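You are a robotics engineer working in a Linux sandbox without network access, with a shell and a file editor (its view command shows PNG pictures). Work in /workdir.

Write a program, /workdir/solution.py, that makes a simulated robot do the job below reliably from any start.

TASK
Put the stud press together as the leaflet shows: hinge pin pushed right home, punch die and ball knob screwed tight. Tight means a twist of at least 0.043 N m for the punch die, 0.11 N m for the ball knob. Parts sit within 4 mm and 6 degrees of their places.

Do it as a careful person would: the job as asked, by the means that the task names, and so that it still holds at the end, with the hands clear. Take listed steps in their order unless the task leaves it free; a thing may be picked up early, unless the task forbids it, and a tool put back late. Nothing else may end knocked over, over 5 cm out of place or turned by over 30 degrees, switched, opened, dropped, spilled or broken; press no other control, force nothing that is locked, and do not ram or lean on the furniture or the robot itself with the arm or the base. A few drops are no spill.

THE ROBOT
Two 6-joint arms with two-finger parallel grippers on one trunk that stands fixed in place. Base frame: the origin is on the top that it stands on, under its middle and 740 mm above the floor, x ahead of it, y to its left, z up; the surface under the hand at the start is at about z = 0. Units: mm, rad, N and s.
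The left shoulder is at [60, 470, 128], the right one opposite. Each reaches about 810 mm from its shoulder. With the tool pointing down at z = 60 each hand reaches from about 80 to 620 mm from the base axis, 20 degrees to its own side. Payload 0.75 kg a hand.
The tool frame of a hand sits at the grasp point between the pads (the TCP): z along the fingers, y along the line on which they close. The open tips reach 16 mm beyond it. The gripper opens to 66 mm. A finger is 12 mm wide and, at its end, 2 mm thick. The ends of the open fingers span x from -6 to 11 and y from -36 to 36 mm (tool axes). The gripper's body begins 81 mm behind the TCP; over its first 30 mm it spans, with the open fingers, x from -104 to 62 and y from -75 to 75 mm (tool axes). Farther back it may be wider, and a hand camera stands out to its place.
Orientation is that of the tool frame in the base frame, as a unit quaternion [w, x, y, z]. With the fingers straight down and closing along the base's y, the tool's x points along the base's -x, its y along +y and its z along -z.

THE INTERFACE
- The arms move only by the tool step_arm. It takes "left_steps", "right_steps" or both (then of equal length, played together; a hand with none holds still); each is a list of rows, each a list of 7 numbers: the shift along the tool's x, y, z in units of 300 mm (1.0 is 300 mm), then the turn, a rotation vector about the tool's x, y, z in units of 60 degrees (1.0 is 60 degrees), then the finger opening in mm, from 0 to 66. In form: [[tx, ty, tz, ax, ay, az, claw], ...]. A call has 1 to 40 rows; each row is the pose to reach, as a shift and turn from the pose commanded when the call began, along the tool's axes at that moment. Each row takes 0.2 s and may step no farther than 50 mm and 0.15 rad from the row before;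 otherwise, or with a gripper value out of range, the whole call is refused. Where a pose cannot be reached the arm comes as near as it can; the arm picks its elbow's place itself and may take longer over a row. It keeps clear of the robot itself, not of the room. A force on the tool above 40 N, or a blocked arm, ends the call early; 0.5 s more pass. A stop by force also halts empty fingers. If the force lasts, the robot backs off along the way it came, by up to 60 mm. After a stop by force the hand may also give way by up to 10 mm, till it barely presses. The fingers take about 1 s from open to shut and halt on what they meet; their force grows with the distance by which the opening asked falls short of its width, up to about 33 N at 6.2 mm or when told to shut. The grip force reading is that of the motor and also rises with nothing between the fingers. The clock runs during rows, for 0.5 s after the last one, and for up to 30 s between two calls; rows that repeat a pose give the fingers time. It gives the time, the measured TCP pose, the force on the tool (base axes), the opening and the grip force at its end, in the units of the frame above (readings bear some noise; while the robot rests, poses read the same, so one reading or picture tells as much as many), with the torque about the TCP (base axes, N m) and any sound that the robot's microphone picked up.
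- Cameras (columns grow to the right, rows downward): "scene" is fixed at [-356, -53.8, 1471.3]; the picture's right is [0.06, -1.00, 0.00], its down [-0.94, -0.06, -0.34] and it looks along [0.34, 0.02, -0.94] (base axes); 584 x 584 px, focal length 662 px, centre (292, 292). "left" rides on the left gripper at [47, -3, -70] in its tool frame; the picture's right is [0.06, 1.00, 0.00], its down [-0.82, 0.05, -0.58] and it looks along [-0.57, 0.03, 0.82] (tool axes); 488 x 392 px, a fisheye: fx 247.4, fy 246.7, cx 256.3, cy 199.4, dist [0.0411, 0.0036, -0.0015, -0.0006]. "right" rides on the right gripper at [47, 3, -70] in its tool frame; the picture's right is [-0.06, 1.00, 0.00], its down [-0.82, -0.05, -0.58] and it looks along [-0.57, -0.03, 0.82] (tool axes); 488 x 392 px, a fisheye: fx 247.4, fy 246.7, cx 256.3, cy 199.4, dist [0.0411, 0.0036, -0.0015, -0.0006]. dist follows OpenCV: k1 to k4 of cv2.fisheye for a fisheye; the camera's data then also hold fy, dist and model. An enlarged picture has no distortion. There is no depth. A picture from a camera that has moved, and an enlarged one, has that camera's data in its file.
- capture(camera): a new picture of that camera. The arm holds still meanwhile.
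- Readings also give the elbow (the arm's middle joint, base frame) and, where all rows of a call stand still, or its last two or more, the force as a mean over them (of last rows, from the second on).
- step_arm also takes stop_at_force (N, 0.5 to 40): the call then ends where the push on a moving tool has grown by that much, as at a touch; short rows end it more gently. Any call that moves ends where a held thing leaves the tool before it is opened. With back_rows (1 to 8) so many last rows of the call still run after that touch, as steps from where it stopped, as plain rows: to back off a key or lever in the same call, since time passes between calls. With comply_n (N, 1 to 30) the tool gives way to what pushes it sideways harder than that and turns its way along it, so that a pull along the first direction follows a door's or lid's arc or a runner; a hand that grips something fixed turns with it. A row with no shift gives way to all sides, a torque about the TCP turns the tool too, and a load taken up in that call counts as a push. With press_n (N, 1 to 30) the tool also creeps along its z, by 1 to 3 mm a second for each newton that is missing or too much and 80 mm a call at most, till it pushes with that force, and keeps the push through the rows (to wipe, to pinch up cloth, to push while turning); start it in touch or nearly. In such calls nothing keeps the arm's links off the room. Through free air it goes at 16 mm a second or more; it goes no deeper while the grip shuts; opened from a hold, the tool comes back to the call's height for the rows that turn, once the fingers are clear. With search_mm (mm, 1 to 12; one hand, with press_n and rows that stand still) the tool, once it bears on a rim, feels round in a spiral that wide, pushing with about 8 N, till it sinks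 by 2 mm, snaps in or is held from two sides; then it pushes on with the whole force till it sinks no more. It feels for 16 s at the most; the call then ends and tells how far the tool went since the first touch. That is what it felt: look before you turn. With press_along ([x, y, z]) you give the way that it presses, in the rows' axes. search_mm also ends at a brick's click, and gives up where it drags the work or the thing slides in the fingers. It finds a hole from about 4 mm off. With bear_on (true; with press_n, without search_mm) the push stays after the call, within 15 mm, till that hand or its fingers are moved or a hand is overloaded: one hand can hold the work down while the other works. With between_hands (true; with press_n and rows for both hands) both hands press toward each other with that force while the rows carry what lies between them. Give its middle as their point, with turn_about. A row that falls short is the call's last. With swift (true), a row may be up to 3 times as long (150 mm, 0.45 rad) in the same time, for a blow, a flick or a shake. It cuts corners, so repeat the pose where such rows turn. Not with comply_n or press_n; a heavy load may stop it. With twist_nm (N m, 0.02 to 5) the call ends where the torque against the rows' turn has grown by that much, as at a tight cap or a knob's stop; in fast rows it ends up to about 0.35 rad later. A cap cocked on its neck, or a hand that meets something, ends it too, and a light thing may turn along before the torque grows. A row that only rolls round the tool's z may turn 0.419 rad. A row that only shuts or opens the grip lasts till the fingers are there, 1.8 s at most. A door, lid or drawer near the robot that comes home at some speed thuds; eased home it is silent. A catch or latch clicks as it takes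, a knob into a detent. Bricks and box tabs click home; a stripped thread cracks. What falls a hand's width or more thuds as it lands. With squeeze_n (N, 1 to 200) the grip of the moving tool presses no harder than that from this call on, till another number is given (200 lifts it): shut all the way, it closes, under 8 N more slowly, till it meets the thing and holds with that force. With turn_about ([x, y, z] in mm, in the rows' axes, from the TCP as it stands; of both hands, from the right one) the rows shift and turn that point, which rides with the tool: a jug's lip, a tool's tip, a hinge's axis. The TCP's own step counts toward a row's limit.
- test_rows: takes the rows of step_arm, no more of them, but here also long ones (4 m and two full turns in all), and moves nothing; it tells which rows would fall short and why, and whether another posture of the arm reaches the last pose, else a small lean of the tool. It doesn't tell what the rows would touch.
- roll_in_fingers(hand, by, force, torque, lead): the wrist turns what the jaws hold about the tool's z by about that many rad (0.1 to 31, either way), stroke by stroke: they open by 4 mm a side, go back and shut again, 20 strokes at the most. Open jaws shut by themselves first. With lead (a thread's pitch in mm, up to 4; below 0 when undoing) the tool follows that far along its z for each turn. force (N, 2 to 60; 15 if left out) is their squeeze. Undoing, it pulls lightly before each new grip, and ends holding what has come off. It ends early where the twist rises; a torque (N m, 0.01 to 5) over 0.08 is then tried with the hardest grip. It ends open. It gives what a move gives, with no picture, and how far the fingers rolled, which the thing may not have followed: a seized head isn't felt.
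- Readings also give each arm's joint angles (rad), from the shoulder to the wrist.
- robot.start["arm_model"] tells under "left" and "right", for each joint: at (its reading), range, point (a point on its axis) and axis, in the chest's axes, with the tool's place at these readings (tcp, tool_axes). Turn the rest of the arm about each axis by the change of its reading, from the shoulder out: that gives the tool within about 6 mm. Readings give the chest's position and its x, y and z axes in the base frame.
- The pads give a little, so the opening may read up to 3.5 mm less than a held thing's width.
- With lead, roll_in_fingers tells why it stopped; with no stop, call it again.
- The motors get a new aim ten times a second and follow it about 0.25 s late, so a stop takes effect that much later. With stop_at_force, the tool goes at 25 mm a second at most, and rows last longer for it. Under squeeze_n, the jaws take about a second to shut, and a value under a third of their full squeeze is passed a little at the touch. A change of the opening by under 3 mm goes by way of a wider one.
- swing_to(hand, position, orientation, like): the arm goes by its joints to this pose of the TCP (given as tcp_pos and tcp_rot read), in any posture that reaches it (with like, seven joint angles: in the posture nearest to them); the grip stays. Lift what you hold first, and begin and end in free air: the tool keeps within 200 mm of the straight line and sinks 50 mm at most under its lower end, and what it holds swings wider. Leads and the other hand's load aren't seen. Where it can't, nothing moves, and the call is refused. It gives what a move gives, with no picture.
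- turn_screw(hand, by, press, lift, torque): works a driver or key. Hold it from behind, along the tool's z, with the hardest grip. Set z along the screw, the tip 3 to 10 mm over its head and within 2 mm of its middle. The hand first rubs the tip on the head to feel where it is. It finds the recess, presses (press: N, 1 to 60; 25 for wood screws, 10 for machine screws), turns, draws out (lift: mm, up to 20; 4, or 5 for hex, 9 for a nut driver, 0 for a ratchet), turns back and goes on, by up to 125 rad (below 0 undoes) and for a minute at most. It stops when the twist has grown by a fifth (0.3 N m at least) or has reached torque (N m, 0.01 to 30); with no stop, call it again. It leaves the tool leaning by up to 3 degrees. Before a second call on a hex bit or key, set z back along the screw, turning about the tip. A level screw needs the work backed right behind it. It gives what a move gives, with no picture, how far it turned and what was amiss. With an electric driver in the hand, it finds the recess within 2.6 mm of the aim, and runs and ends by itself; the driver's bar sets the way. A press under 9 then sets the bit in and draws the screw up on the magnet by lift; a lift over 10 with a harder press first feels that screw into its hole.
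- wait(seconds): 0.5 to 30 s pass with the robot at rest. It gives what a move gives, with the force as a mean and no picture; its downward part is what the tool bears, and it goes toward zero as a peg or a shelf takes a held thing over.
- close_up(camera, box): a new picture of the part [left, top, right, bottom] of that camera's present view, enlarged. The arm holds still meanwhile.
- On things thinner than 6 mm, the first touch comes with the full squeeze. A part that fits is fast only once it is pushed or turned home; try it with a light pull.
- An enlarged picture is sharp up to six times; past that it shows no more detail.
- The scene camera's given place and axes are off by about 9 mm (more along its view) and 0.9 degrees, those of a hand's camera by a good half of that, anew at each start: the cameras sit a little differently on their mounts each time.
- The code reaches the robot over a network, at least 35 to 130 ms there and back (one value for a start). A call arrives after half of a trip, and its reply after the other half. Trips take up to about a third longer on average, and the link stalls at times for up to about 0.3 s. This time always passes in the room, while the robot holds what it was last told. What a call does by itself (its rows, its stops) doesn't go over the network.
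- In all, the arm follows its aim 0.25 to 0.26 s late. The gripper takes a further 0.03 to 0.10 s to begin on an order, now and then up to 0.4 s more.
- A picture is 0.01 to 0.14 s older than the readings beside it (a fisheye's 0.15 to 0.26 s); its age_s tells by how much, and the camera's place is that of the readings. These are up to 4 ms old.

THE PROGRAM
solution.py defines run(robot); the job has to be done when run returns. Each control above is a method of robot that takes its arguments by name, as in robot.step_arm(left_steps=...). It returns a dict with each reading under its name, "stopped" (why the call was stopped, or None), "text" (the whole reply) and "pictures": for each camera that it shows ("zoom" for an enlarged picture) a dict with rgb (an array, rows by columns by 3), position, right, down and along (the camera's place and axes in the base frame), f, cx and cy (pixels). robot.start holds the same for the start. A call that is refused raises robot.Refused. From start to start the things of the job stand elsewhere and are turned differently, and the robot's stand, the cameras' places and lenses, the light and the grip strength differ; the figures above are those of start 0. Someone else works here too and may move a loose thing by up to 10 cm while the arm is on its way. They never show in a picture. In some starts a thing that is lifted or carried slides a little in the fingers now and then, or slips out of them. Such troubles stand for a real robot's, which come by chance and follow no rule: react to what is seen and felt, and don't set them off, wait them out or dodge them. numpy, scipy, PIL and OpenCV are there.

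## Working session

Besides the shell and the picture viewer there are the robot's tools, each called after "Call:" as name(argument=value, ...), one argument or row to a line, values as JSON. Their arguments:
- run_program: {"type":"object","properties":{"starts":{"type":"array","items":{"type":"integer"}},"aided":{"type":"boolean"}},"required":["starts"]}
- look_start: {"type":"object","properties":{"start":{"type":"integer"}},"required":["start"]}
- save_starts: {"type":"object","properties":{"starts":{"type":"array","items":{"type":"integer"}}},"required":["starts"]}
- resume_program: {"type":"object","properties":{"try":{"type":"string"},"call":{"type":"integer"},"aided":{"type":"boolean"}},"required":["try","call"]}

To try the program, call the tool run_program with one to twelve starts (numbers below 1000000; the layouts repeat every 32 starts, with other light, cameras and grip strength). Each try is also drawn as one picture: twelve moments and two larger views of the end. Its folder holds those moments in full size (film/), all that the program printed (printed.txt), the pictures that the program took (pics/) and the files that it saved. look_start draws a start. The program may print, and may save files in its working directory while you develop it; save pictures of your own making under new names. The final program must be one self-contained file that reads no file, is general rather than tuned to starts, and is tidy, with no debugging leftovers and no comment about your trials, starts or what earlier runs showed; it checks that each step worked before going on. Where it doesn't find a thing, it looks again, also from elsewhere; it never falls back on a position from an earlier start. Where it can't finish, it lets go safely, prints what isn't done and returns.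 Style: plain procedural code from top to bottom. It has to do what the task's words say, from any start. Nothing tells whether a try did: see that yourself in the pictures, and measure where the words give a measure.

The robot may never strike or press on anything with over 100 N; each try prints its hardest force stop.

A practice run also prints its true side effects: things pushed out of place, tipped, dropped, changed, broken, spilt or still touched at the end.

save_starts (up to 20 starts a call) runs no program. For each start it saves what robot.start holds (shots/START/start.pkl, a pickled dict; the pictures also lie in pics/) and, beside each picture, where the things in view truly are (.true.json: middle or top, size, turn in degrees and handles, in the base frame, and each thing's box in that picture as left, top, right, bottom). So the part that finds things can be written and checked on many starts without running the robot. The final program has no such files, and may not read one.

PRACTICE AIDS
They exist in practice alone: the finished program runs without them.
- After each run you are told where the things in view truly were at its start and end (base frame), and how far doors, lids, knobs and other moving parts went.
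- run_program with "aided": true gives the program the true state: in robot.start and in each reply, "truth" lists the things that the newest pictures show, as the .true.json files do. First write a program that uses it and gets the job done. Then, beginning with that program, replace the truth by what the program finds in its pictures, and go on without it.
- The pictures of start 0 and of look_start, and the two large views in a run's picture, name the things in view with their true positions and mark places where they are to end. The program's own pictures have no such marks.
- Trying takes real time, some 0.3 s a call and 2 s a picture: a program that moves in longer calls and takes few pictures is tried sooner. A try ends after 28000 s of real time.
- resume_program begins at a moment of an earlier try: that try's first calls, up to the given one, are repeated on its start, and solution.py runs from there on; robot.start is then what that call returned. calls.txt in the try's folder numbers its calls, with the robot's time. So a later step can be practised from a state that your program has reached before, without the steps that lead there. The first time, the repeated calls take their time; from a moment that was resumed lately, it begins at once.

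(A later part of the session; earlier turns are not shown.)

```bash
cd /workdir; cat src/k_fetch.py src/i_hold.py
```

```text
# ---------------------------------------------------------------- fetching the parts

# From how high, in degrees, some parts are best seen at their places.
VIEW_RISE = {"spring": (35, 55), "punch": (5, 30), "lever": (30, 80)}


def off_place(name, T):
    """How far a part at T is from its place: sideways, along its way there, and in tilt."""
    T = inv(place_of(name)) @ T
    if name == "lever":
        return norm(T[[0, 2], 3]), T[1, 3], norm(rotvec(T))
    return norm(T[:2, 3]), T[2, 3], np.arccos(np.clip(T[2, 2], -1, 1))


def in_place(name, short=2.5):
    """Tells whether a part was last seen at its place, or at most so far short of it."""
    aside, gap, tilt = off_place(name, world[name]) if name in world else (np.inf,) * 3
    return aside < {"spring": 4, "pin": 4, "knob": 7}.get(name, 2.5) and -3.5 < gap < short and tilt < 6 * DEG


def inspect(name, T):
    """Looks closely for a part at its place or on its way in near T. Notes its pose, and tells whether it was there."""
    hand = PARTS[name].hand
    park(other(hand))
    views = two_views(hand, name, place_of(name), 25, VIEW_RISE.get(name, (15, 60)))
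    anchors, place, gap = anchors_for(name, views), place_of(name), np.clip(off_place(name, T)[1], 0, 40)
    span, gap, tilt = (8, max(gap, 9), 0.002) if name == "knob" else (4, gap, 0.03)
    doubt, shifts = np.diag([2.5] * 3 + [tilt] * 3) ** 2, grid(span, 1.3, place, range(-3, 4))
    sways = SWAYS if name == "lever" else SWAYS[:1]
    fits = [home_in(name, views, place @ drawn_back(name, start) @ sways, shifts, doubt, *anchors)
            for start in np.arange(0, gap + 4, 6)]
    T, share = max(fits, key=lambda fit: fit[1])
    if share > min(SURE[name], 0.5):
        world[name] = T
    return share > min(SURE[name], 0.5)


def locate(name):
    """Makes sure where a part is, and searches for it if it has gone."""
    T = world[name] if name in world else mislaid[name]
    aside, gap, _ = off_place(name, T)
    if aside < 20 and -15 < gap < max(PARTS[name].gaps) + 15 and inspect(name, T):
        return
    edges = MODELS[name]["edges"]
    resting_there = np.min(distance_to(obstacles([name], False), apply(T, edges[:, :3]), 30) - edges[:, 12]) < 7
    if not (resting_there and any(look_closely(name, T) for _ in range(2))):
        forget(name)
        seek(nearer_hand(T[:3, 3]), [name], T[:3, 3] * (1, 1, 0), anyhow=True)


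def free_spots(name, hand, avoid):
    """Spots on the table with room round them, within reach of this hand and of the part's own."""
    spots = np.stack(np.meshgrid(np.arange(0, 400, 15), np.arange(-400, 400, 15), 10.0), -1).reshape(-1, 3)
    room = distance_to(obstacles([name, "table"]), spots, 200)
    if len(avoid):
        room = np.minimum(room, norm(spots[:, None] - avoid[::7]).min(1))
    room -= min(MODELS[name]["radius"], 90)
    cost = 30 * ramp(room, 70, 0) ** 2
    for side in (hand, PARTS[name].hand):
        far = norm(spots[:, :2] - SHOULDER[side][:2])
        cost += 30 * ramp(far, 420, 680) ** 2 + 20 * ramp(far, 290, 150)
    chosen = []
    for i in np.argsort(cost):
        if room[i] > 15 and len(chosen) < 4 and all(norm(spots[i] - spots[k]) > 70 for k in chosen):
            chosen.append(i)
    return spots[chosen] * (1, 1, 0), cost[chosen]


def stations(name, hand, avoid=()):
    """Poses in which a part can be put down, and how hard it is to take it from each for its place."""
    yaws = turn(EZ, np.arange(0, 360, 45) * DEG)
    if name == "knob":
        rests = [(np.eye(4), 0)] + [(T @ turn(EY, tilt * DEG), tilt) for tilt in (20, 45, 90) for T in yaws[::2]]
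        rests = [(moved(T, z=16), price) for T, price in rests]
    elif name in ("lever", "pin"):
        rests = [(T @ rest, 0) for rest in RESTS[name][0][:1] + FALLEN[name][:1] for T in yaws]
    else:
        rests = [(T @ FALLEN[name][0], 10) for T in yaws] + [(RESTS[name][0][0], 0)] * (name != "cup")
    found = [(moved(T, *spot_), price + 0.3 * cost) for spot_, cost in zip(*free_spots(name, hand, avoid)) for T, price in rests]
    if name == "punch" and "ram" in mounted:
        found.append((world["ram"] @ shift(0, 0, 95.8) @ RESTS[name][0][0], -5))
    part = PARTS[name]
    usual = [grasp for grasp in part.fitting if grasp.opening == part.fitting[0].opening][::-2][:4]
    taking = [min(rate_grasp(part.hand, name, T, grasp)[0] for grasp in usual) for T, _ in found]
    return np.array([T for T, _ in found]), np.array([price for _, price in found]) + np.minimum(taking, 90)


def rate_stations(hand, name, grip, opening, places, prices):
    """The tool poses that put a part, held so, down at one of the stations, and the cost of each."""
    solids = surroundings(hand, [name, other(hand)])
    for count, rise in ((14, 0), (14, 3.5), (14, 7), (60, 3.5)):
        best = np.argsort(prices)[:count]
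        tools = moved(places[best, None] @ spins_of(name) @ inv(grip), z=rise).reshape(-1, 4, 4)
        ways = np.stack([tools, moved(tools, z=25), back(tools, 40)], 1)
        cost = rate_poses(hand, ways, solids, opening, want=8, need=-1.5)
        if np.isfinite(cost).any():
            break
    return tools, cost + 5 * rise + np.repeat(prices[best], len(spins_of(name)))


def put_down(hand, places, prices):
    """Sets the held part down at the best of the stations."""
    arm = arms[hand]
    tools, cost = rate_stations(hand, arm.held, arm.grip, arm.wide, places, prices)
    tool = tools[go_to_best(hand, moved(tools, z=25), cost)]
    arm.way_out = moved(tool, z=25)
    slide(hand, moved(tool, z=8), 6)
    settle(hand, moved(tool, z=8), 1.2, 3)
    if tool[2, 3] > 150:
        gauge(hand, [zoom(hand, held_pose(hand)[:3, 3] - 20 * EZ, 45)], 0.005)
        tool = moved(tool_pose(hand), *(places[np.argmax(places[:, 2, 3])] - held_pose(hand))[:3, 3])
        settle(hand, moved(tool, z=5), 1.0, 3)
    slide(hand, moved(tool, z=-1.5), 2)
    let_go(hand)


def lift(hand):
    """Lifts the held part clear; a pin that sticks in the frame is drawn out along its axis."""
    sticks = arms[hand].held == "pin" and off_place("pin", held_pose(hand))[0] < 5
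    slide(hand, moved(tool_pose(hand), *32 * (place_of("pin")[:3, 2] if sticks else EZ)), 5)


def restage(name, avoid=()):
    """Shifts a part to where it is easier to take, out of the way of the points to avoid. Tells whether it could."""
    T, plans = world[name], []
    for hand in HANDS:
        picks = [(*rate_grasp(hand, name, T, grasp), grasp) for grasp in PARTS[name].shifting]
        picks = sorted([pick for pick in picks if np.isfinite(pick[0])], key=lambda pick: pick[0])[:12]
        if picks:
            places, prices = stations(name, hand, avoid)
            for cost, tool, grasp in picks:
                cost += rate_stations(hand, name, inv(grasp.pose), grasp.opening, places, prices)[1].min()
                plans.append((cost + link.dice.uniform(0, 3), hand, tool, grasp, places, prices))
    cost, hand, tool, grasp, places, prices = min(plans, key=lambda plan_: plan_[0], default=[np.inf] * 6)
    if np.isfinite(cost):
        park(other(hand))
        take(hand, name, tool, grasp)
        lift(hand)
        put_down(hand, places, prices)
        locate(name)
    return np.isfinite(cost)


def make_room(name, avoid=np.zeros((0, 3))):
    """Shifts the nearest loose neighbour of a part that the fingers cannot get at."""
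    T = world[name]
    for apart, neighbour in sorted((norm((world[near] - T)[:2, 3]), near) for near in LOOSE
                                   if near in world and near not in mounted + [name]):
        if apart < 160:
            locate(neighbour)
            if restage(neighbour, np.vstack([avoid, T[:3, 3] * (1, 1, 0) + grid(90, 6)])):
                return
    raise Setback(f"there is no way to take the {name}")


def stage(name):
    """Sees to it that a part, just located, lies where it can be taken for its place. Returns tool pose and grasp."""
    for limit in (42, 55, np.inf, np.inf):
        cost, tool, grasp = choose_grasp(name, world[name])
        if cost < limit:
            return tool, grasp
        if not restage(name):
            if np.isfinite(cost):
                return tool, grasp
            make_room(name)
    raise Setback(f"the {name} could not be laid ready")


def fetch(name):
    """Takes up a part that has just been located, so that it can be put in its place. Tells in which hand."""
    hand = PARTS[name].hand
    tool, grasp = stage(name)
    park(other(hand))
    take(hand, name, tool, grasp)
    lift(hand)
    return hand


def clear_hands():
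    """Backs both hands out of the work, puts down what they hold and parks them."""
    for hand, arm in arms.items():
        if not arm.held:
            set_fingers(hand, max(arm.opening, arm.wide))
        withdraw(hand)
    for hand in sorted(HANDS, key=lambda side: bool(arms[side].held)):
        if arms[hand].held:
            places, prices = stations(arms[hand].held, hand)
            origin = arms[hand].origin
            if off_place(arms[hand].held, origin)[0] > 25:
                places, prices = np.array([origin, *places]), np.append(prices.min(initial=50) - 1, prices)
            put_down(hand, places, prices)
        park(hand)


# ---------------------------------------------------------------- taking and holding

def grasps_at(poses, width, shorts, rooms=(14,), price=0.0):
    """Ways to take a part where it is so wide, from tool poses in its axes.

    The TCP stays one of the `shorts` before the pose, and the fingers open by one of the `rooms` more than
    the width. The first of each is the best.
    """
    return [SimpleNamespace(pose=back(T, short), width=width, opening=min(width + room, 66),
                            price=price + 5 * (short - shorts[0]) + 0.7 * (rooms[0] - room))
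            for T in poses for short in shorts for room in rooms]


def across(height, leans):
    """Tool poses at that height on a round part's axis. A lean above 0 has the camera on its upper side."""
    return shift(0, 0, height) @ turn(EY, np.pi + np.asarray(leans) * DEG)


LEVER_BEND = shift(95, 10, 0) @ turn(EZ, np.array([30, 210]) * DEG)
ENDWISE = np.array([turn(EZ, spin * DEG) @ aimed(EX, side * EY) @ shift(aside - PAD_X, 0, 0)
                    for side in (-1, 1) for spin in (0, 5) for aside in (-3, 3)])
ALL_ROUND, SIDE_ON = np.arange(-165, 181, 15), np.array([60, 75, 90, 105, 120, -60, -75, -90, -105, -120])

# For each part: the hand that puts it in and its squeeze (N), how far it may swivel between the pads,
# the gaps (mm along its way) at which that hand needs room, the grasps that suit its place,
# and others that serve to shift it first.
PARTS = {
    "cup": SimpleNamespace(
        hand="left", squeeze=200, swivel=0.03, gaps=(0, 22),
        fitting=grasps_at(across(25.3, [-50, -55]), 22, (11,)),
        shifting=grasps_at(across(22, ALL_ROUND), 22, (8, 10))),
    "spring": SimpleNamespace(
        hand="left", squeeze=200, swivel=0.012, gaps=(0, 15),
        fitting=grasps_at(across(23, [-30, -45, 30, 45]), 22, (9,))
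        + grasps_at(across(19, [-60, -75, 60, 75]), 22, (8,), price=4),
        shifting=grasps_at(across(15, ALL_ROUND), 22, (7, 9))),
    "ram": SimpleNamespace(
        hand="left", squeeze=200, swivel=0.1, gaps=(0, 45, 95),
        fitting=grasps_at(across(91.7, [-30, -45, 30, 45]), 27, (9,), (17,))
        + grasps_at(across(91.7, [-60, 60]), 27, (8,), (17,), 4),
        shifting=grasps_at(across(91.7, [0, -30, 30, -45, 45, -60, 60]), 27, (8,))
        + grasps_at(across(58, SIDE_ON), 16, (7, 9)) + grasps_at(across(14, [135, -135]), 16, (8,), price=8)),
    "punch": SimpleNamespace(
        hand="left", squeeze=20, swivel=0.03, gaps=(0, 14),
        fitting=grasps_at(across(18, [100, 105, 110]), 15, (9, 10.5, 12)),
        shifting=grasps_at(across(16, ALL_ROUND), 15, (10, 11.5), (14, 9))),
    "lever": SimpleNamespace(
        hand="right", squeeze=200, swivel=0.1, gaps=(0, 28),
        fitting=grasps_at(LEVER_BEND @ turn(EX, np.pi), 20, (5, 8, 12), (16,)),
        shifting=grasps_at([*LEVER_BEND, *LEVER_BEND @ turn(EX, np.pi)], 20, (5, 8, 12), (16,))),
    "pin": SimpleNamespace(
        hand="left", squeeze=200, swivel=0.1, gaps=(8, 45),
        fitting=grasps_at(across(48, [75, 82, 90, 97, 105, 112]), 15.7, (6, 8, 9.5, 11), (13, 8)),
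        shifting=grasps_at(across(47, SIDE_ON), 15.7, (7, 9.5, 11), (13, 8))
        + grasps_at([*across(12, SIDE_ON), *across(25, SIDE_ON)], 7.8, (10, 12), price=12)
        + grasps_at(moved(ENDWISE, z=47.4), 17.6, (19,), (12,), 18)),
    "knob": SimpleNamespace(
        hand="right", squeeze=24, swivel=0.002, gaps=(0, 30),
        fitting=grasps_at(across(0, [0]), 32, (3,), (18, 11)),
        shifting=grasps_at(across(0, ALL_ROUND), 32, (3,), (18,))),
}


def spins_of(name):
    """The turns about its own axis that leave a part as it is."""
    return np.eye(4)[None] if name == "lever" else SPINS


def drawn_back(name, gaps):
    """The shifts, in a part's axes, back along the way by which it goes to its place."""
    return shift(0, gaps, 0) if name == "lever" else shift(0, 0, gaps)


def approach(tools):
    """Each tool pose with the poses that lead up to it."""
    return np.stack([tools, back(tools, 20), back(tools, 45)], 1)


def rate_grasp(hand, name, T, grasp, skip=()):
    """The cost of taking a part at T in this way, and the best tool pose for it."""
    tools = T @ spins_of(name) @ grasp.pose
    cost = rate_poses(hand, approach(tools), obstacles([name, *skip]), grasp.opening, want=8, need=0.5)
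    return cost.min() + grasp.price, tools[cost.argmin()]


def rate_place(hand, name, grip, width, gaps):
    """For each spin of a part held so: the tool poses at those gaps from its place, and their cost."""
    tools = place_of(name) @ spins_of(name)[:, None] @ drawn_back(name, np.array(gaps)) @ inv(grip)
    inside = {"ram": "spring", "punch": "ram", "knob": "lever"}.get(name)
    return tools, rate_poses(hand, tools, surroundings(hand, [name, inside]), width + 8, want=9, need=-2)


def choose_grasp(name, T):
    """The best way to take a part at T so that it can be put in its place: cost, tool pose and grasp."""
    part, best = PARTS[name], (np.inf, None, None)
    for grasp in sorted(part.fitting, key=lambda grasp: grasp.price):
        cost, tool = rate_grasp(part.hand, name, T, grasp) if grasp.price < best[0] else (np.inf, None)
        if cost < best[0]:
            cost += rate_place(part.hand, name, inv(grasp.pose), grasp.width, part.gaps)[1].min()
        if cost < best[0]:
            best = cost, tool, grasp
    return best


def reach_in(hand, tool):
    """Brings the open fingers from just before a tool pose to it."""
    slide(hand, back(tool, 8), 10)
    settle(hand, back(tool, 8), 1.2, 3)
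    slide(hand, tool, 4)
    settle(hand, tool, 1.0, 3)


def last_look(hand, name, tool, opening):
    """Stops just before a tool pose at a part, and corrects it by where the hand's own camera sees the part."""
    model, T = MODELS[name], world[name]
    travel(hand, back(tool, 45), opening=opening)
    settle(hand, back(tool, 45), 2.5, 2)
    view = zoom(hand, apply(T, model["middle"]), model["radius"] + 12)
    shifts = grid(7, 1, facing(camera_pose(view), T[:3, 3]))
    seen, share = home_in(name, [view], [T], shifts, np.diag([2.5, 2.5, 1.2, 0.004, 0.004, 0.03]) ** 2, slack=0.3)
    if share < (0.3 if name in mounted else 0.45):
        raise Setback(f"the {name} is not where it was")
    return seen @ inv(T) @ tool, seen


def take(hand, name, tool, grasp):
    """Closes the fingers on a part at this tool pose."""
    arm = arms[hand]
    tool, world[name] = last_look(hand, name, tool, grasp.opening)
    arm.way_out, arm.wide = back(tool, 45), grasp.opening
    reach_in(hand, tool)
    miss = offset(np.eye(4), inv(tool_pose(hand)) @ tool)
    drive(hand, [], 0, rest=1, squeeze_n=PARTS[name].squeeze)
    if not -6 < arm.gap - grasp.width < 2.5:
        raise Setback(f"the fingers missed the {name}")
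    arm.origin = world.pop(name)
    arm.grip = arm.sure_grip = nudge(np.eye(4), miss * (1, 0, 1, 0, 1, 0)) @ inv(tool) @ arm.origin
    arm.held, arm.width, arm.way_out = name, arm.gap, None


def held_pose(hand):
    return tool_pose(hand) @ arms[hand].grip


def open_up(hand):
    """Takes the strain off the arm and opens the fingers."""
    arm = arms[hand]
    slide(hand, tool_pose(hand), 5, lean=True)
    if arm.held:
        world[arm.held], arm.held = held_pose(hand), None
    arm.way_out = back(tool_pose(hand), 40)
    set_fingers(hand, arm.wide)


def withdraw(hand):
    """Goes back to where the hand was last in free air."""
    arm = arms[hand]
    way_out, arm.way_out = arm.way_out, None
    if way_out is not None:
        slide(hand, way_out, 4 if arm.held else 8)


def let_go(hand):
    open_up(hand)
    withdraw(hand)


def anchored(views, name, askew=0.003):
    """The cameras' poses as the edges of a known thing in the views tell them, and how far off each may be."""
    T, doubt, cameras, slacks = world[name], np.diag([2.0] * 3 + [askew] * 3) ** 2, [], []
    for view in views:
        camera = camera_pose(view)
        aim = apply(camera, pixel_rays(view, np.array(view["rgb"].shape[1::-1]) / 2))
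        seen, share = home_in(name, [view], [T], grid(4, 0.8, facing(camera, aim)), doubt, slack=0.01)
        sure = share > (0.3 if name == "lever" else 0.5) and norm((seen - T)[:3, 3]) < 3.8 + 1.7 * (share > 0.7)
        cameras.append(T @ inv(seen) @ camera if sure else camera)
        slacks.append(0.15 if sure else 1.5)
    return cameras, slacks


def anchors_for(name, views):
    """The cameras, anchored on the thing that a part goes on. Where that is the lever, notes how it has swung."""
    if name != "knob":
        return anchored(views, "frame")
    place = place_of("lever")
    T, share = home_in("lever", views, place @ SWAYS, grid(6, 1.3, place @ STUD), np.diag([1.0] * 3 + [0.03] * 3) ** 2)
    if share > 0.3:
        world["lever"] = T
    return anchored(views, "lever")


def gauge(hand, views, swivel=None):
    """Measures in the views where the held part is, against the thing that it goes on. Returns the anchored cameras.

    One view leaves much in doubt, so it is always weighed against the last grip that was known for sure.
    """
    arm, tool = arms[hand], tool_pose(hand)
    anchors, swivel = anchors_for(arm.held, views), swivel or PARTS[arm.held].swivel
    axes = carry(tool[:3, :3] @ (arm.sure_grip[:3, 3] - 6 * EZ)) @ np.kron(np.eye(2), tool[:3, :3])
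    doubt = axes @ np.diag([2.2, 1.3, 1.7, 0.002, swivel, 0.004]) ** 2 @ axes.T
    pivot, fits = tool @ shift(0, 0, 8), []
    for span, steps in ((4, (0, -1, 1)), (14, (0, -1, 1, -2, 2, -3.2, 3.2, -5, 5))):
        turns = turn(EY, 0.7 * swivel * np.array(steps if swivel > 0.01 else [0]))
        guesses = pivot @ turns @ inv(pivot) @ tool @ arm.sure_grip
        shifts = grid(span, 1.3, tool @ SIDEWAYS, (-3.9, -2.6, -1.3, 0, 1.3, 2.6, 3.9) if arm.held == "knob" else (-1.3, 0, 1.3))
        fits.append(home_in(arm.held, views, guesses, shifts, doubt * (span / 4) ** 2, *anchors))
        if fits[0][1] > 0.75:
            break
    T, share = fits[-1] if fits[-1][1] > fits[0][1] + 0.1 else fits[0]
    if share < 0.35:
        raise Setback(f"the {arm.held} cannot be made out in the fingers")
    arm.grip = inv(tool) @ T
    arm.sure_grip = arm.grip if len(views) > 1 else arm.sure_grip
    return anchors
```

```bash
cd /workdir; cat src/h_search.py src/e_things.py
```

```text
# ---------------------------------------------------------------- finding things

CELL = 2.4
PLAN_X, PLAN_Y = np.arange(-140, 480, CELL), np.arange(-450, 480, CELL)
SWEEP_ABOVE, SWEEP_WIDTH = 19.0, 0.48

# The share of its outline that two close views must show for a thing to count as seen.
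SURE = {"cup": 0.55, "spring": 0.42, "ram": 0.55, "punch": 0.42, "lever": 0.62, "pin": 0.52, "knob": 0.6,
        "die tray": 0.55, "lever tray": 0.55}


def sight_worth(sight):
    """How much a view is worth for a spot on the table, by its steepness and nearness."""
    return ramp(unit(sight)[..., 2], 0.5, 0.8) * ramp(norm(sight), 560, 300)


def sweep(hand, views, centre):
    """Looks down on the part of the table round the centre that the views show least."""
    spots = np.stack(np.meshgrid(PLAN_X[15:-45:6], PLAN_Y[15:-10:6], 12), -1).reshape(-1, 3)
    solids = ROOM[2:] + [solid for name, T in world.items() for solid in placed(MODELS[name]["solids"], T)]
    spots = spots[distance_to(solids, spots, 10) > 1]
    need = 0.06 + 0.94 * ramp(norm(spots[:, :2] - centre[:2]), 290, 120)
    for view in views:
        camera = camera_pose(view)
        shown = in_picture(view, project(view, apply(inv(camera), spots)), 15)
        shown &= ray_depth(screens(view), camera[:3, 3], spots) > 1
        need *= 1 - 0.75 * shown * sight_worth(camera[:3, 3] - spots)
    targets = spots[link.dice.choice(len(spots), 400, p=need ** 2 / np.sum(need ** 2))]
    poses, cost = viewpoints(hand, targets, (260, 320), (58, 88), 400, SWEEP_ABOVE)
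    poses, cost = poses[np.argsort(cost)[:60]], np.sort(cost)[:60]
    axes, gain = poses @ CAMERA @ turn(EX, SWEEP_ABOVE * DEG), []
    for axis in axes:
        X = apply(inv(axis), spots)
        shown = (np.abs(X[:, :2]).max(1) < SWEEP_WIDTH * X[:, 2]) & (ray_depth(solids, axis[:3, 3], spots) > 1)
        gain.append(np.sum(need ** 2 * shown * sight_worth(axis[:3, 3] - spots)))
    best = go_to_best(hand, poses, cost - 25 * np.array(gain) / max(gain, default=1), opening=66, rest=2)
    views.append(zoom(hand, apply(axes[best], 300 * EZ), 300 * SWEEP_WIDTH))


def unexplained(view, name):
    """A coarse picture of how far the view is free, and a mask without the edges of known things."""
    rows, columns = view["rgb"].shape[:2]
    uv = np.stack(np.meshgrid(np.arange(0, columns, 4), np.arange(0, rows, 4)), -1)
    camera, solids = camera_pose(view), screens(view, [name])
    eye = camera[:3, 3]
    depth = ray_depth(solids, eye, apply(camera, pixel_rays(view, uv).reshape(-1, 3))).reshape(uv.shape[:2])
    heed = np.ones((rows, columns), np.float32)
    for known, T in world.items():
        if known != name:
            points, along, _ = contour(MODELS[known], apply(inv(T), eye))
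            shown = ray_depth(solids, eye, apply(T, points)) > 0.98
            strokes = points[shown, None] + np.array([[-2.5], [2.5]]) * along[shown, None]
            strokes = project(view, apply(inv(camera) @ T, strokes))
            cv2.polylines(heed, np.int32(strokes[np.abs(strokes).max((1, 2)) < 999].round()), False, 0, 4)
    return np.minimum(depth, 3000).astype(np.float32), heed


def plan(views, masks, height, colours):
    """What the views agree on at this height: twelve layers of level edges, and one for each colour."""
    points = np.stack(np.meshgrid(PLAN_X, PLAN_Y, height), -1).reshape(len(PLAN_Y), -1, 3)
    total = np.zeros((12 + len(colours), *points.shape[:2]), np.float32)
    weights = np.full(points.shape[:2], 0.3, np.float32)
    for view, (depth, heed) in zip(views, masks):
        camera = camera_pose(view)
        uv, sight = project(view, apply(inv(camera), points)), camera[:3, 3] - points
        weight = sight_worth(sight) * in_picture(view, uv) * (sample(depth, uv / 4) > norm(sight) - 8)
        rows, columns = np.nonzero(weight)
        if len(rows):
            rows, columns = slice(rows.min(), rows.max() + 1), slice(columns.min(), columns.max() + 1)
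            uv, weight = uv[rows, columns], weight[rows, columns]
            uv = cv2.warpAffine(uv, 2 * np.eye(2, 3), (2 * uv.shape[1], 2 * len(uv)), borderMode=cv2.BORDER_REPLICATE)
            rgb = sample(cv2.blur(view["rgb"], (3, 3)), uv)
            total[:12, rows, columns] += edge_layers(rgb, 2, sample(heed, uv))[:, ::2, ::2] * weight
            for layer, (colour, _) in zip(total[12:], colours):
                layer[rows, columns] += colour(rgb[::2, ::2]) * weight
            weights[rows, columns] += weight
    return np.pad(total / weights, ((0, 0), (100, 100), (100, 100)))


def ground_heights(skip):
    """The height of the known things over each cell of the plan."""
    cells = np.stack(np.meshgrid(PLAN_X, PLAN_Y, 0), -1).reshape(-1, 3)
    depth = ray_depth(obstacles(skip, False), 1e6 * EZ, cells)
    return np.float32(1e6 * (1 - depth)).reshape(len(PLAN_Y), -1)


def plan_search(name, views, rests, heights, count):
    """The likeliest poses of a thing, with their scores: one of its `rests`, on ground of one of the heights."""
    model, masks, plans = MODELS[name], [unexplained(view, name) for view in views], {}
    colours = model.get("colours", [])
    ground, reach = ground_heights([name]), 2 * round(0.6 * model["radius"] / CELL) + 1
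    lowest, highest = cv2.erode(ground, np.ones((3, 3))), cv2.dilate(ground, np.ones((reach, reach)))

    def lookup(point, layer):
        height = 4 + 6 * round((point[2] - 4) / 6)
        if height not in plans:
            plans[height] = plan(views, masks, height, colours)
        row, column = 100 + round(point[1] / CELL), 100 + round(point[0] / CELL)
        return plans[height][layer, row:row + len(PLAN_Y), column:column + len(PLAN_X)]

    best, which = np.zeros(ground.shape), np.zeros(ground.shape, int)
    poses = [(moved(T, z=height), height) for height in heights for T in rests]
    for index, (T, height) in enumerate(poses):
        points, along, out = contour(model, apply(inv(T), 1e5 * EZ))
        zone = np.searchsorted([top for _, top in colours], points[:, 2])
        points, along, out = apply(T, points), along @ T[:3, :3].T, out @ T[:3, :3].T
        keep = np.flatnonzero((np.abs(along[:, 2]) < 0.9) & (points[:, 2] < 110 + height))
        keep = keep[np.argsort(azimuth(points[keep] - points[keep].mean(0)))][::len(keep) // 60 + 1]
        sectors = [np.mean([lookup(points[i], layer_of(out[i])) for i in part], 0) for part in np.array_split(keep, 6)]
        score = np.mean(np.sqrt(np.maximum(sectors, 0)), 0) ** 2
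        for k in set(zone[keep]) if colours else ():
            score *= 0.1 + 0.9 * np.mean([lookup(points[i] - 3 * out[i], 12 + k) for i in keep[zone[keep] == k][::3]], 0)
        score *= (lowest < height + 3) & (highest > height - 3)
        which[score > best] = index
        best = np.maximum(best, score)
    peaks = np.argwhere(best >= cv2.dilate(best, np.ones((7, 7))))
    peaks = peaks[np.argsort(-best[tuple(peaks.T)])[:count]]
    return [(best[j, i], moved(poses[which[j, i]][0], PLAN_X[i], PLAN_Y[j])) for j, i in peaks]


def outline_match(view, camera, solids, model, T, shifts, mm):
    """For T moved by each shift: the sum of the edges within so many mm of its outline, and their count."""
    eye, back = camera[:3, 3], inv(camera)
    scale = min(1.0, round(2 / (mm * pixels_per_mm(view, camera, apply(T, model["middle"]))), 1) or 0.1)
    if scale not in view.setdefault("layers", {}):
        small = cv2.resize(view["rgb"], None, fx=scale, fy=scale, interpolation=cv2.INTER_AREA)
        view["layers"][scale] = edge_layers(small, 2)
    layers = view["layers"][scale]
    points, along, _ = contour(model, apply(inv(T), eye))
    every = len(points) // 120 + 1
    points, along = apply(T, points[::every]), along[::every] @ T[:3, :3].T
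    uv = project(view, apply(back, points))
    keep = in_picture(view, uv) & (ray_depth(solids, eye, points) > 0.98)
    layer = (layer_of(project(view, apply(back, points + along)) - uv)[keep] + 6) % 12
    uv = project(view, apply(back, (points[keep] + shifts[:, None]).reshape(-1, 3))).reshape(len(shifts), -1, 2)
    at = np.clip((uv + 0.5) * scale, 0, np.array(layers.shape[:0:-1]) - 1).astype(int)
    return np.sum(layers[layer, at[..., 1], at[..., 0]], 1), keep.sum()


def home_in(name, views, guesses, shifts, doubt, cameras=None, slack=1.0):
    """Fits a thing in the views, from the best of all guesses and shifts. Returns its pose and the share found."""
    model, cameras = MODELS[name], cameras or [camera_pose(view) for view in views]
    solids, scores = [screens(view, [name]) for view in views], []
    for T in guesses:
        sums, counts = zip(*(outline_match(*seen, model, T, shifts, 1.6) for seen in zip(views, cameras, solids)))
        scores.append(np.sum(sums, 0) / (sum(counts) + 20) * (1 - 0.01 * norm(shifts)))
    order = np.argsort(-np.max(scores, 1))
    starts = [(k, scores[k].argmax()) for k in order[:3]]
    for _ in range(3 * (name in PARTS)):
        apart = norm(shifts[:, None] - shifts[[i for _, i in starts]]).min(1) > 2.4
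        starts += [(order[0], np.argmax(np.where(apart, scores[order[0]], -1)))] * int(apart.any())
    fits = [fit_edges(views, cameras, solids, model, moved(guesses[k], *shifts[i]), doubt, (2.5, 1.8, 1.2, 0.8, 0.6),
                      slack, guesses[0]) for k, i in starts]
    T, _, share = max(fits, key=lambda fit: fit[2])
    return T, share


def resting(name, tilt, height, step=360):
    """Poses of a thing tilted about its y with its middle over the origin, turned in steps of so many degrees."""
    T = turn(EY, tilt * DEG) @ shift(*-MODELS[name]["middle"])
    return list(shift(0, 0, height) @ turn(EZ, np.arange(0, 360, step) * DEG) @ T)


# How each thing rests where it was laid out, on ground of which heights.
RESTS = {"die tray": (list(turn(EZ, np.arange(0, 360, 4) * DEG)), [0]),
         "lever tray": (list(turn(EZ, np.arange(0, 360, 4) * DEG)), [0]),
         "cup": ([shift(0, 0, -15)], [46]), "spring": ([np.eye(4)], [46]), "ram": ([np.eye(4)], [0, 6]),
         "punch": (resting("punch", 180, 15.5), [0, 6]), "lever": (resting("lever", 0, 5, 3), [18]),
         "pin": (resting("pin", 87, 7, 12), [0, 6, 10]), "knob": ([shift(0, 0, 15)], [0, 6])}

# How a part may come to lie when it has fallen, and on what.
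FALLEN = {"cup": resting("cup", 90, 11, 15) + resting("cup", 180, 14.4), "spring": resting("spring", 90, 11.1, 15)[:12],
          "ram": resting("ram", 86.4, 11, 6) + resting("ram", 180, 47.9), "punch": resting("punch", 90, 7.6, 15),
          "lever": resting("lever", 180, 5, 3), "pin": [], "knob": []}
GROUNDS = [0, 6, 11, 16, 46]


def uneven(name, T):
    """Tells whether a thing at T may be tilted by what it lies on."""
    return abs(T[2, 2]) < 0.7 if name != "lever" else abs(T[2, 3] - 23) > 3 or T[2, 2] < 0.999


def rest_doubt(name, T):
    """How far a thing that was seen roughly may be from where it seemed to be."""
    return np.diag([4, 4, 3, 0.15, 0.15, 0.12] if uneven(name, T) else [4, 4, 1.2, 0.004, 0.004, 0.12]) ** 2


def near_poses(name, T):
    """T and the same turned a little about the thing's middle."""
    middle, large = pose(p=apply(T, MODELS[name]["middle"])), MODELS[name]["radius"] > 80
    yaws = np.array([0, -1, 1]) * (2 if large else 6) if large or uneven(name, T) else (0,)
    tilts = np.array([0, -1, 1]) * (5 if large else 12) if uneven(name, T) else (0,)
    level = T[:3, 1] if large else unit(np.cross(EZ, T[:3, 2]))
    return [middle @ turn(EZ, yaw * DEG) @ turn(level, tilt * DEG) @ inv(middle) @ T for yaw in yaws for tilt in tilts]


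def showing(views, name, T, count, least=0.0):
    """The views that show the most of a thing at T, and more than the `least` share of it."""
    rim, worth = apply(T, MODELS[name]["edges"][::len(MODELS[name]["edges"]) // 40 + 1, :3]), []
    for view in views:
        camera = camera_pose(view)
        shown = in_picture(view, project(view, apply(inv(camera), rim)))
        shown &= ray_depth(screens(view, [name]), camera[:3, 3], rim) > 0.98
        worth.append((shown.mean() > least) * shown.mean() * np.sqrt(pixels_per_mm(view, camera, rim.mean(0))))
    return [views[i] for i in np.argsort(worth)[::-1][:count] if worth[i] > 0.3 * max(worth)]


def spot(name, views, anyhow):
    """Where the views show a thing, at its usual rest or `anyhow`: the candidates with their scores, the best first."""
    rests, heights = RESTS[name]
    if anyhow and name in FALLEN:
        rests, heights = rests + FALLEN[name], sorted({*heights, *GROUNDS} - {10})
    found = []
    for score, T in plan_search(name, views, rests, heights, 1 if "tray" in name else 5):
        best = showing(views, name, T, 4)
        if score > 0.04 and best:
            T, share = home_in(name, best, near_poses(name, T), grid(4, 1.3), rest_doubt(name, T))
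            found.append((score * share ** 2, score, share, T))
    return sorted(found, key=lambda item: -item[0])


def go_and_see(hand, points, distances, elevations, skip=(), earlier=(), apart=45, side=None):
    """Takes the camera to where it sees the points best: so many degrees away from the earlier views, or from a side."""
    middle, arm = np.mean(points, 0), arms[hand]
    if not arm.held and clearance(hand, arm.q, surroundings(hand), 66)[0] > 5:
        arm.opening = 66
    poses, cost = viewpoints(hand, middle, distances, elevations, 500 if side is None else 1500, 14)
    eyes, solids = (poses @ CAMERA)[:, :3, 3], surroundings(hand, ["table", *skip])
    for view in earlier:
        along = np.abs(unit(eyes - middle) @ unit(camera_pose(view)[:3, 3] - middle))
        cost += 30 * ramp(np.arccos(along), apart * DEG, 0)
    if side is not None:
        cost += 25 * np.arccos(unit(eyes - middle) @ unit(side))
    order = np.argsort(cost)[:80]
    hidden = np.array([np.mean(ray_depth(solids, eyes[i], points) < 0.99) for i in order])
    go_to_best(hand, poses[order], cost[order] + 40 * hidden, rest=2)


def two_views(hand, name, T, margin, elevations):
    """Enlarged pictures, from two sides, of a thing at T."""
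    model, views = MODELS[name], []
    rim = apply(T, model["edges"][::len(model["edges"]) // 40 + 1, :3])
    middle, radius = apply(T, model["middle"]), model["radius"] + margin
    bare = distance_to(obstacles([name], False), rim, 10) > 2
    rim = rim[bare] if bare.any() else rim
    near = max(165, 1.9 * radius)
    for _ in range(2):
        go_and_see(hand, rim, (near, near + 45), elevations, [name], views)
        views.append(zoom(hand, middle, radius))
    return views


def set_straight(name, T):
    """The pose T, or the upright one where a round part nearly stands on end."""
    if name not in ("cup", "spring", "ram", "punch") or abs(T[2, 2]) < 0.9:
        return T
    middle = MODELS[name]["middle"]
    return aimed(np.sign(T[2, 2]) * EZ, T[:3, 0], apply(T, middle)) @ shift(*-middle)


def look_closely(name, T):
    """Looks at a loose thing from two sides and notes its pose. Tells whether it was there, near T."""
    T = set_straight(name, T)
    own = name in PARTS and norm((T[:3, 3] - SHOULDER[PARTS[name].hand])[:2]) < 590
    hand = PARTS[name].hand if own else nearer_hand(T[:3, 3])
    park(other(hand))
    views = two_views(hand, name, T, 18, (35, 88))
    shifts = grid(8, 1.6, levels=(-4, -2, 0, 2, 4)) if name in PARTS else grid(20, 1.6)
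    T, share = home_in(name, views, near_poses(name, T), shifts, rest_doubt(name, T))
    if share > SURE[name]:
        world[name] = with_hole(views, T) if name == "knob" else T
    return share > SURE[name]


def still_there(name, views):
    """Tells whether the views leave no doubt that a known thing is where it was."""
    T = world[name]
    best = showing(views, name, T, 3, 0.7)
    return not best or home_in(name, best, [T], grid(4, 1.3), rest_doubt(name, T))[1] > 0.4


def seek(hand, names, centre, anyhow=False):
    """Looks over the table round the centre until it has found the things.

    With `anyhow`, they may have fallen, and what else is loose there may have moved too.
    """
    views, tried, names = [], [], list(names)
    for count in range(18):
        hand = other(hand) if count in (7, 11, 15) else hand
        park(other(hand))
        sweep(hand, views, centre)
        if anyhow and count in (2, 6):
            gone = [name for name in RESTS if name in world and name not in mounted + names and not still_there(name, views)]
            names = [name for name in gone if "tray" in name] + names
            for name in gone:
                forget(name)
        for name in [name for name in names if name not in world and count >= 2]:
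            for _, score, share, T in spot(name, views, anyhow or count >= 7)[:2]:
                middle = apply(T, MODELS[name]["middle"])
                if share > 0.6 and score > 0.15 and ("tray" in name or not (anyhow or count >= 7)):
                    world[name] = T
                    centre = middle if "tray" in name and not anyhow else centre
                elif name in PARTS and share > (0.42 if count >= 4 else 0.55 if anyhow else 1):
                    if sum(n == name and norm(middle - p) < 12 for n, p in tried) < 1 + count // 9:
                        tried.append((name, middle))
                        with suppress(Setback):
                            look_closely(name, T)
                if name in world:
                    break
            if name not in world and "tray" in name:
                break
        if all(name in world for name in names):
            return park_both()
    raise Setback("not found: " + ", ".join(name for name in names if name not in world))


def find_hole(view, centre, pads=np.zeros(3)):
    """The direction in which the knob's hole opens, or None where the view does not show it.

    Dark patches near the line `pads`, on which the fingers hold it, are their shadows.
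    """
    camera, height = camera_pose(view), np.linspace(-1, 1, 4000)
    ways = heading(2.39996 * np.arange(4000)) * np.sqrt(1 - height ** 2)[:, None] + np.outer(height, EZ)
    eye, points = camera[:3, 3], centre + 15 * ways
    uv = project(view, apply(inv(camera), points))
    shown = (np.sum(unit(eye - points) * ways, 1) > 0.3) & in_picture(view, uv) & (np.abs(ways @ pads) < 0.75)
    shown &= ray_depth(screens(view, ["knob"]), eye, points) > 1
    if shown.sum() < 100:
        return None
    ways, colours = ways[shown], sample(view["rgb"], uv[shown])
    level, apart = colours[:, 0], np.arccos(np.clip(ways @ ways.T, -1, 1)) / DEG
    inside, ring = apart < 13, (apart > 20) & (apart < 27)
    around = np.sort(np.where(ring & (red(colours) > 0.5), level, 1e-3), 1)[:, -36]
    contrast = (1 - inside @ level / inside.sum(1) / around) * (inside.sum(1) > 30)
    if contrast.max() < 0.4:
        return None
    best = contrast.argmax()
    return unit((apart[best] < 24) * ramp(level / around[best], 0.9, 0.7) @ ways)


def with_hole(views, T):
    """The knob's pose T, turned as the views show its hole. A hole that they do not show is underneath."""
    holes = [find_hole(view, T[:3, 3]) for view in views]
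    holes = [hole for hole in holes if hole is not None] or [-T[:3, 2] if T[2, 2] > 0.3 else -EZ]
    return aimed(-np.sum(holes, 0), (0.3, 0.5, 0.7), T[:3, 3])


# ---------------------------------------------------------------- the things and the room

# The frame's axes: x to its front, y to its left, z up the ram's axis from the table.
SIDEWAYS = aimed(-EY, EX)
ANVIL_TOP, HEAD_BOTTOM, HEAD_TOP = 35.1, 99.9, 149.7
HINGE = np.array([-53.6, 0.0, 198.3])
FRAME_MIDDLE = shift(-35, 0, 0)
CHEEK = [(-38, 148), arc(HINGE[0], HINGE[2], 12.9, 3, 177, 15), (-69.4, 148)]
FRAME = [prism([arc(37, 34, 18, 0, 90, 15), arc(-107, 34, 18, 90, 180, 15), arc(-107, -34, 18, 180, 270, 15),
                arc(37, -34, 18, 270, 360, 15)], 1.8, 15.4, bevel=2),
         prism([(-119.2, 12), (-48.9, 12), (-72, 35.8), (-74, 43.8), arc(-58, 92.1, 16, 180, 100, 20), (-16.3, 114),
                (-16.3, 149.4), arc(-81, 119.4, 30, 90, 175, 17)], -15.1, 15.1, SIDEWAYS, 1),
         rod(18.8, HEAD_BOTTOM, HEAD_TOP, bevel=0.6),
         prism(CHEEK, 5.4, 15.3, SIDEWAYS, 0.5), prism(CHEEK, -15.3, -5.4, SIDEWAYS, 0.5)]
FRAME_OUTLINE = shape(FRAME, 4, tint=blue)
FRAME_HOLES = [(5.4, shift(0, 0, ANVIL_TOP)), (8.4, shift(0, 0, HEAD_TOP)), (8.4, aimed(-EZ, EX, HEAD_BOTTOM * EZ))]
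FRAME_HOLES += [(4.1, aimed(side * EY, EX, HINGE + side * 15.3 * EY)) for side in (-1, 1)]

# A round part's z is its axis, with the end that is low or goes in first at 0; the knob's 0 is its middle.
# Its `colours` each reach up to a height on that axis.
# The lever's origin is its eye; its x points to the bend and its y to the side to which it bends.
STUD = aimed(heading(30 * DEG), EZ, (186.3, 62.7, 0))
LEVER = [arc(0, 0, 10.1, 90, 270, 15), (80.8, -10), (189.8, 56.6), (182.8, 68.8), (75.1, 10)]


def tray(x, y):
    """The floor and the rim of a tray with these half sizes."""
    rims = [((-x, -y), (4.5 - x, y)), ((x - 4.5, -y), (x, y)), ((-x, -y), (x, 4.5 - y)), ((-x, y - 4.5), (x, y))]
    return [block((-x, -y, 0), (x, y, 6))] + [block((*a, 0), (*b, 11)) for a, b in rims]


MODELS = {
    "frame": shape(FRAME + [rod(17.8, 15, ANVIL_TOP)], 2.5, FRAME_HOLES, inner=True),
    "cup": shape([rod(5, 0, 16, bevel=1.2), rod(11, 15, 28.8, bevel=0.8)], 1.5, inner=True, colours=[(brass, 99)]),
    "spring": shape([rod(11.1, 0, 30, bevel=1.2)], 1.5, [(8.8, shift(0, 0, 28.8)), (8.8, aimed(-EZ, EX, 1.2 * EZ))],
                    colours=[(grey, 99)]),
    "ram": shape([rod(8, 0, 88.5, bevel=0.8), rod(13.6, 87.7, 95.8, bevel=0.6)], 2, inner=True, colours=[(grey, 99)]),
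    "punch": shape([rod(2.95, 1.2, 10, bevel=0.3), rod(2.1, 0.5, 2), rod(7.55, 9, 28.2, bevel=0.2), rod(5.8, 20, 30.2)], 1.2,
                   inner=True, colours=[(brass, 99)]),
    "pin": shape([rod(3.9, 0, 41, bevel=2), rod(7.85, 38.6, 56.2, bevel=0.6)], 1.5, inner=True,
                 colours=[(shiny, 38), (dark, 99)]),
    "knob": shape([rod(16.6, -16.6, 16.6, bevel=16.59), rod(13, -10, 10), rod(8, -14, 14)], 1.5,
                  [(4.4, aimed(-EZ, EX, -14.4 * EZ))], ball=(16.6, 14.4), colours=[(red, 99)]),
    "lever": shape([prism(LEVER, -5, 5), rod(3.85, -1, 12, STUD, 1, 30)], 1.5,
                   [(4.2, shift(0, 0, 5)), (4.2, aimed(-EZ, EX, -5 * EZ))], inner=True, colours=[(grey, 99)]),
    "die tray": shape(tray(112.5, 80) + [block((-40, -60, 6), (80, 60, 46)), block((-95, -20, 6), (-65, 20, 14)),
                                        rod(7.5, 46, 58, shift(-15, -35, 0), 0.8)], 5,
                      [(8.4, shift(55, 35, 46)), (4.4, shift(55, -35, 46)), (7.9, shift(-80, 0, 14))], inner=True),
    "lever tray": shape(tray(140, 95) + [block((x - 5, -62, 6), (x + 5, 62, 18)) for x in (-50, 80)]
                        + [rod(3, 6, 18, shift(-92, 55, 0))], 6, inner=True),
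    "leaflet": shape([prism([(0, 0), (193, 0), (147, 267), (140, 267)], -210, 210, SIDEWAYS)], 5,
                     tint=white),
}

TABLE = [block((-900, -1200, -300), (1200, 1200, 0))]
ROOM = [block((-900, 600, 0), (1200, 1200, 1500)), block((660, -1200, 0), (1200, 1200, 1500)),
        rod(48, 0, 130), rod(38, 0, 1500), block((-120, -34, 0), (0, 34, 1500))]
ROOM += [rod(radius, 0, height, standing(*SHOULDER[hand][:2])) for hand in HANDS
         for radius, height in ((112, 25), (70, 170))]

# Until they are found, these things count as filling all the room that they may take.
UNSEEN = {"frame": [block((40, -150, 0), (350, 170, 215))], "die tray": [block((-100, 0, 0), (350, 420, 105))],
          "lever tray": [block((-100, -400, 0), (350, 0, 45))],
          "leaflet": [prism([(285, 0), (600, 0), (600, 270), (430, 270)], -360, 360, SIDEWAYS)]}

# Where each part belongs, in the frame's axes and in the leaflet's order. The lever rests on the ram.
LEVER_PLACE = shift(*HINGE) @ SIDEWAYS @ turn(EZ, -1.1 * DEG)
PLACES = {"cup": shift(0, 0, ANVIL_TOP - 15), "spring": shift(0, 0, HEAD_TOP), "ram": shift(0, 0, 92),
          "punch": aimed(-EZ, EX, 100.5 * EZ), "lever": LEVER_PLACE, "pin": aimed(EY, EX, HINGE - 23.3 * EY),
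          "knob": LEVER_PLACE @ STUD @ shift(0, 0, 15)}

# The lever has play in its hinge, and may stand aside by so much.
SWAYS = turn(EY, np.array([0, -1.5, 1.5, -3, 3]) * DEG)

# The poses of the things that are known, the last poses of those that have gone, and the parts on the frame.
world, mislaid, mounted = {}, {}, []


def note_frame(T):
    """Notes the frame's pose, and with it those of the parts on it."""
    world.update({name: T @ PLACES[name] for name in mounted}, frame=T)


def place_of(name):
    """Where a part belongs. The knob's place swings with the lever."""
    if name == "knob" and "lever" in mounted:
        return world["lever"] @ inv(LEVER_PLACE) @ PLACES[name]
    return world["frame"] @ PLACES[name]


def forget(name):
    """Notes that a thing is no longer where it was."""
    if name in world:
        mislaid[name] = world.pop(name)
    if name in mounted:
        mounted.remove(name)


def obstacles(skip=(), unseen=True):
    """The solids of the room and of the things on the table."""
    solids = ROOM + TABLE * ("table" not in skip)
    solids += [solid for name in UNSEEN if unseen and name not in world for solid in UNSEEN[name]]
    return solids + [solid for name, T in world.items() if name not in skip for solid in placed(MODELS[name]["solids"], T)]


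# How far the middle of the fingers lies beside the TCP.
PAD_X = 2.5

# The hand's body as tapered rods in the tool's axes: two ends and two radii each.
BODY = [((-8, -62, -80), (-8, 62, -80), 15, 15), ((8, -62, -80), (8, 62, -80), 15, 15),
        ((0, -42, -108), (0, 42, -108), 27, 27), ((0, 0, -125), (0, 0, -200), 36, 42),
        ((25, 0, -89), (51, 0, -87), 7, 14), ((-42, 0, -128), (-84, 0, -122), 18, 31)]


def hand_balls(opening):
    """Balls that fill the hand, in the tool's axes: middle and radius."""
    fingers = [((PAD_X + 3.8 * x, side * (opening / 2 + 1.2), 14), (PAD_X + 17 * x, side * (opening / 2 + 17), -55), 2, 10)
               for side in (-1, 1) for x in (-1, 0, 1)]
    balls = []
    for a, b, ra, rb in BODY + fingers:
        count = int(norm(np.subtract(a, b)) / (0.6 * (ra + rb))) + 2
        balls.append(np.linspace((*a, ra), (*b, rb), count))
    return np.vstack(balls)


def finger_solids(gap):
    """The two fingers, a little enlarged, in the tool's axes."""
    return [block((-6.5 - 0.28 * up, gap / 2 - 0.5, 17 - up), (6.5 + 0.28 * up, gap / 2 + 3 + 0.4 * up, 25 - up), T)
            for up in (8, 16, 24, 32, 40, 48, 56, 64, 72, 80) for T in standing(PAD_X, 0, 0, np.array([0, np.pi]))]


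def limb_solid(a, b, radius):
    T = aimed(np.subtract(b, a), (0.3, 0.5, 0.7), a)
    return rod(radius, -0.85 * radius, norm(np.subtract(b, a)) + 0.85 * radius, T, 0.3 * radius)


def arm_solids(hand, skip=()):
    """The arm where it stands, with what it holds."""
    arm = arms[hand]
    elbow, wrist, _ = arm_points(hand, arm.q + arm.errors[JOINT_LINKS])
    solids = [limb_solid(a, b, (ra + 2 * rb) / 3) for a, b, ra, rb in BODY] + finger_solids(arm.gap)
    if arm.held and arm.held not in skip:
        solids += placed(MODELS[arm.held]["solids"], arm.grip)
    return placed(solids, tool_pose(hand)) + [limb_solid(SHOULDER[hand], elbow, 42), limb_solid(elbow, wrist, 42)]


def other(hand):
    return HANDS[1 - HANDS.index(hand)]


def surroundings(hand, skip=()):
    return obstacles(skip) + ([] if other(hand) in skip else arm_solids(other(hand), skip))


def clearance(hand, q, solids, opening=None, load=None):
    """How far the arm keeps from the solids in each posture, up to 30 mm.

    `load` is the name of a held thing and its pose in the tool's axes.
    """
    elbow, wrist, T = arm_points(hand, np.atleast_2d(q) + arms[hand].errors[JOINT_LINKS])
    balls = hand_balls(arms[hand].opening if opening is None else opening)
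    if load:
        rim = MODELS[load[0]]["edges"][:, :3]
        balls = np.vstack([balls, np.pad(apply(load[1], rim[::len(rim) // 60 + 1]), ((0, 0), (0, 1)))])
    share = np.linspace(0, 1, 8)[:, None]
    links = [elbow[:, None] + (wrist - elbow)[:, None] * share,
             elbow[:, None] + (SHOULDER[hand] - elbow)[:, None] * share[1:4]]
    points = np.concatenate([apply(T, balls[:, :3])] + links, 1)
    radii = np.append(balls[:, 3], [42.0] * 11)
    gaps = np.zeros(points.shape[:2])
    for group, far in ((radii <= 10, 40), (radii > 10, 72)):
        gaps[:, group] = distance_to(solids, points[:, group].reshape(-1, 3), far).reshape(len(T), -1)
    return np.minimum((gaps - radii).min(1), 30)
```

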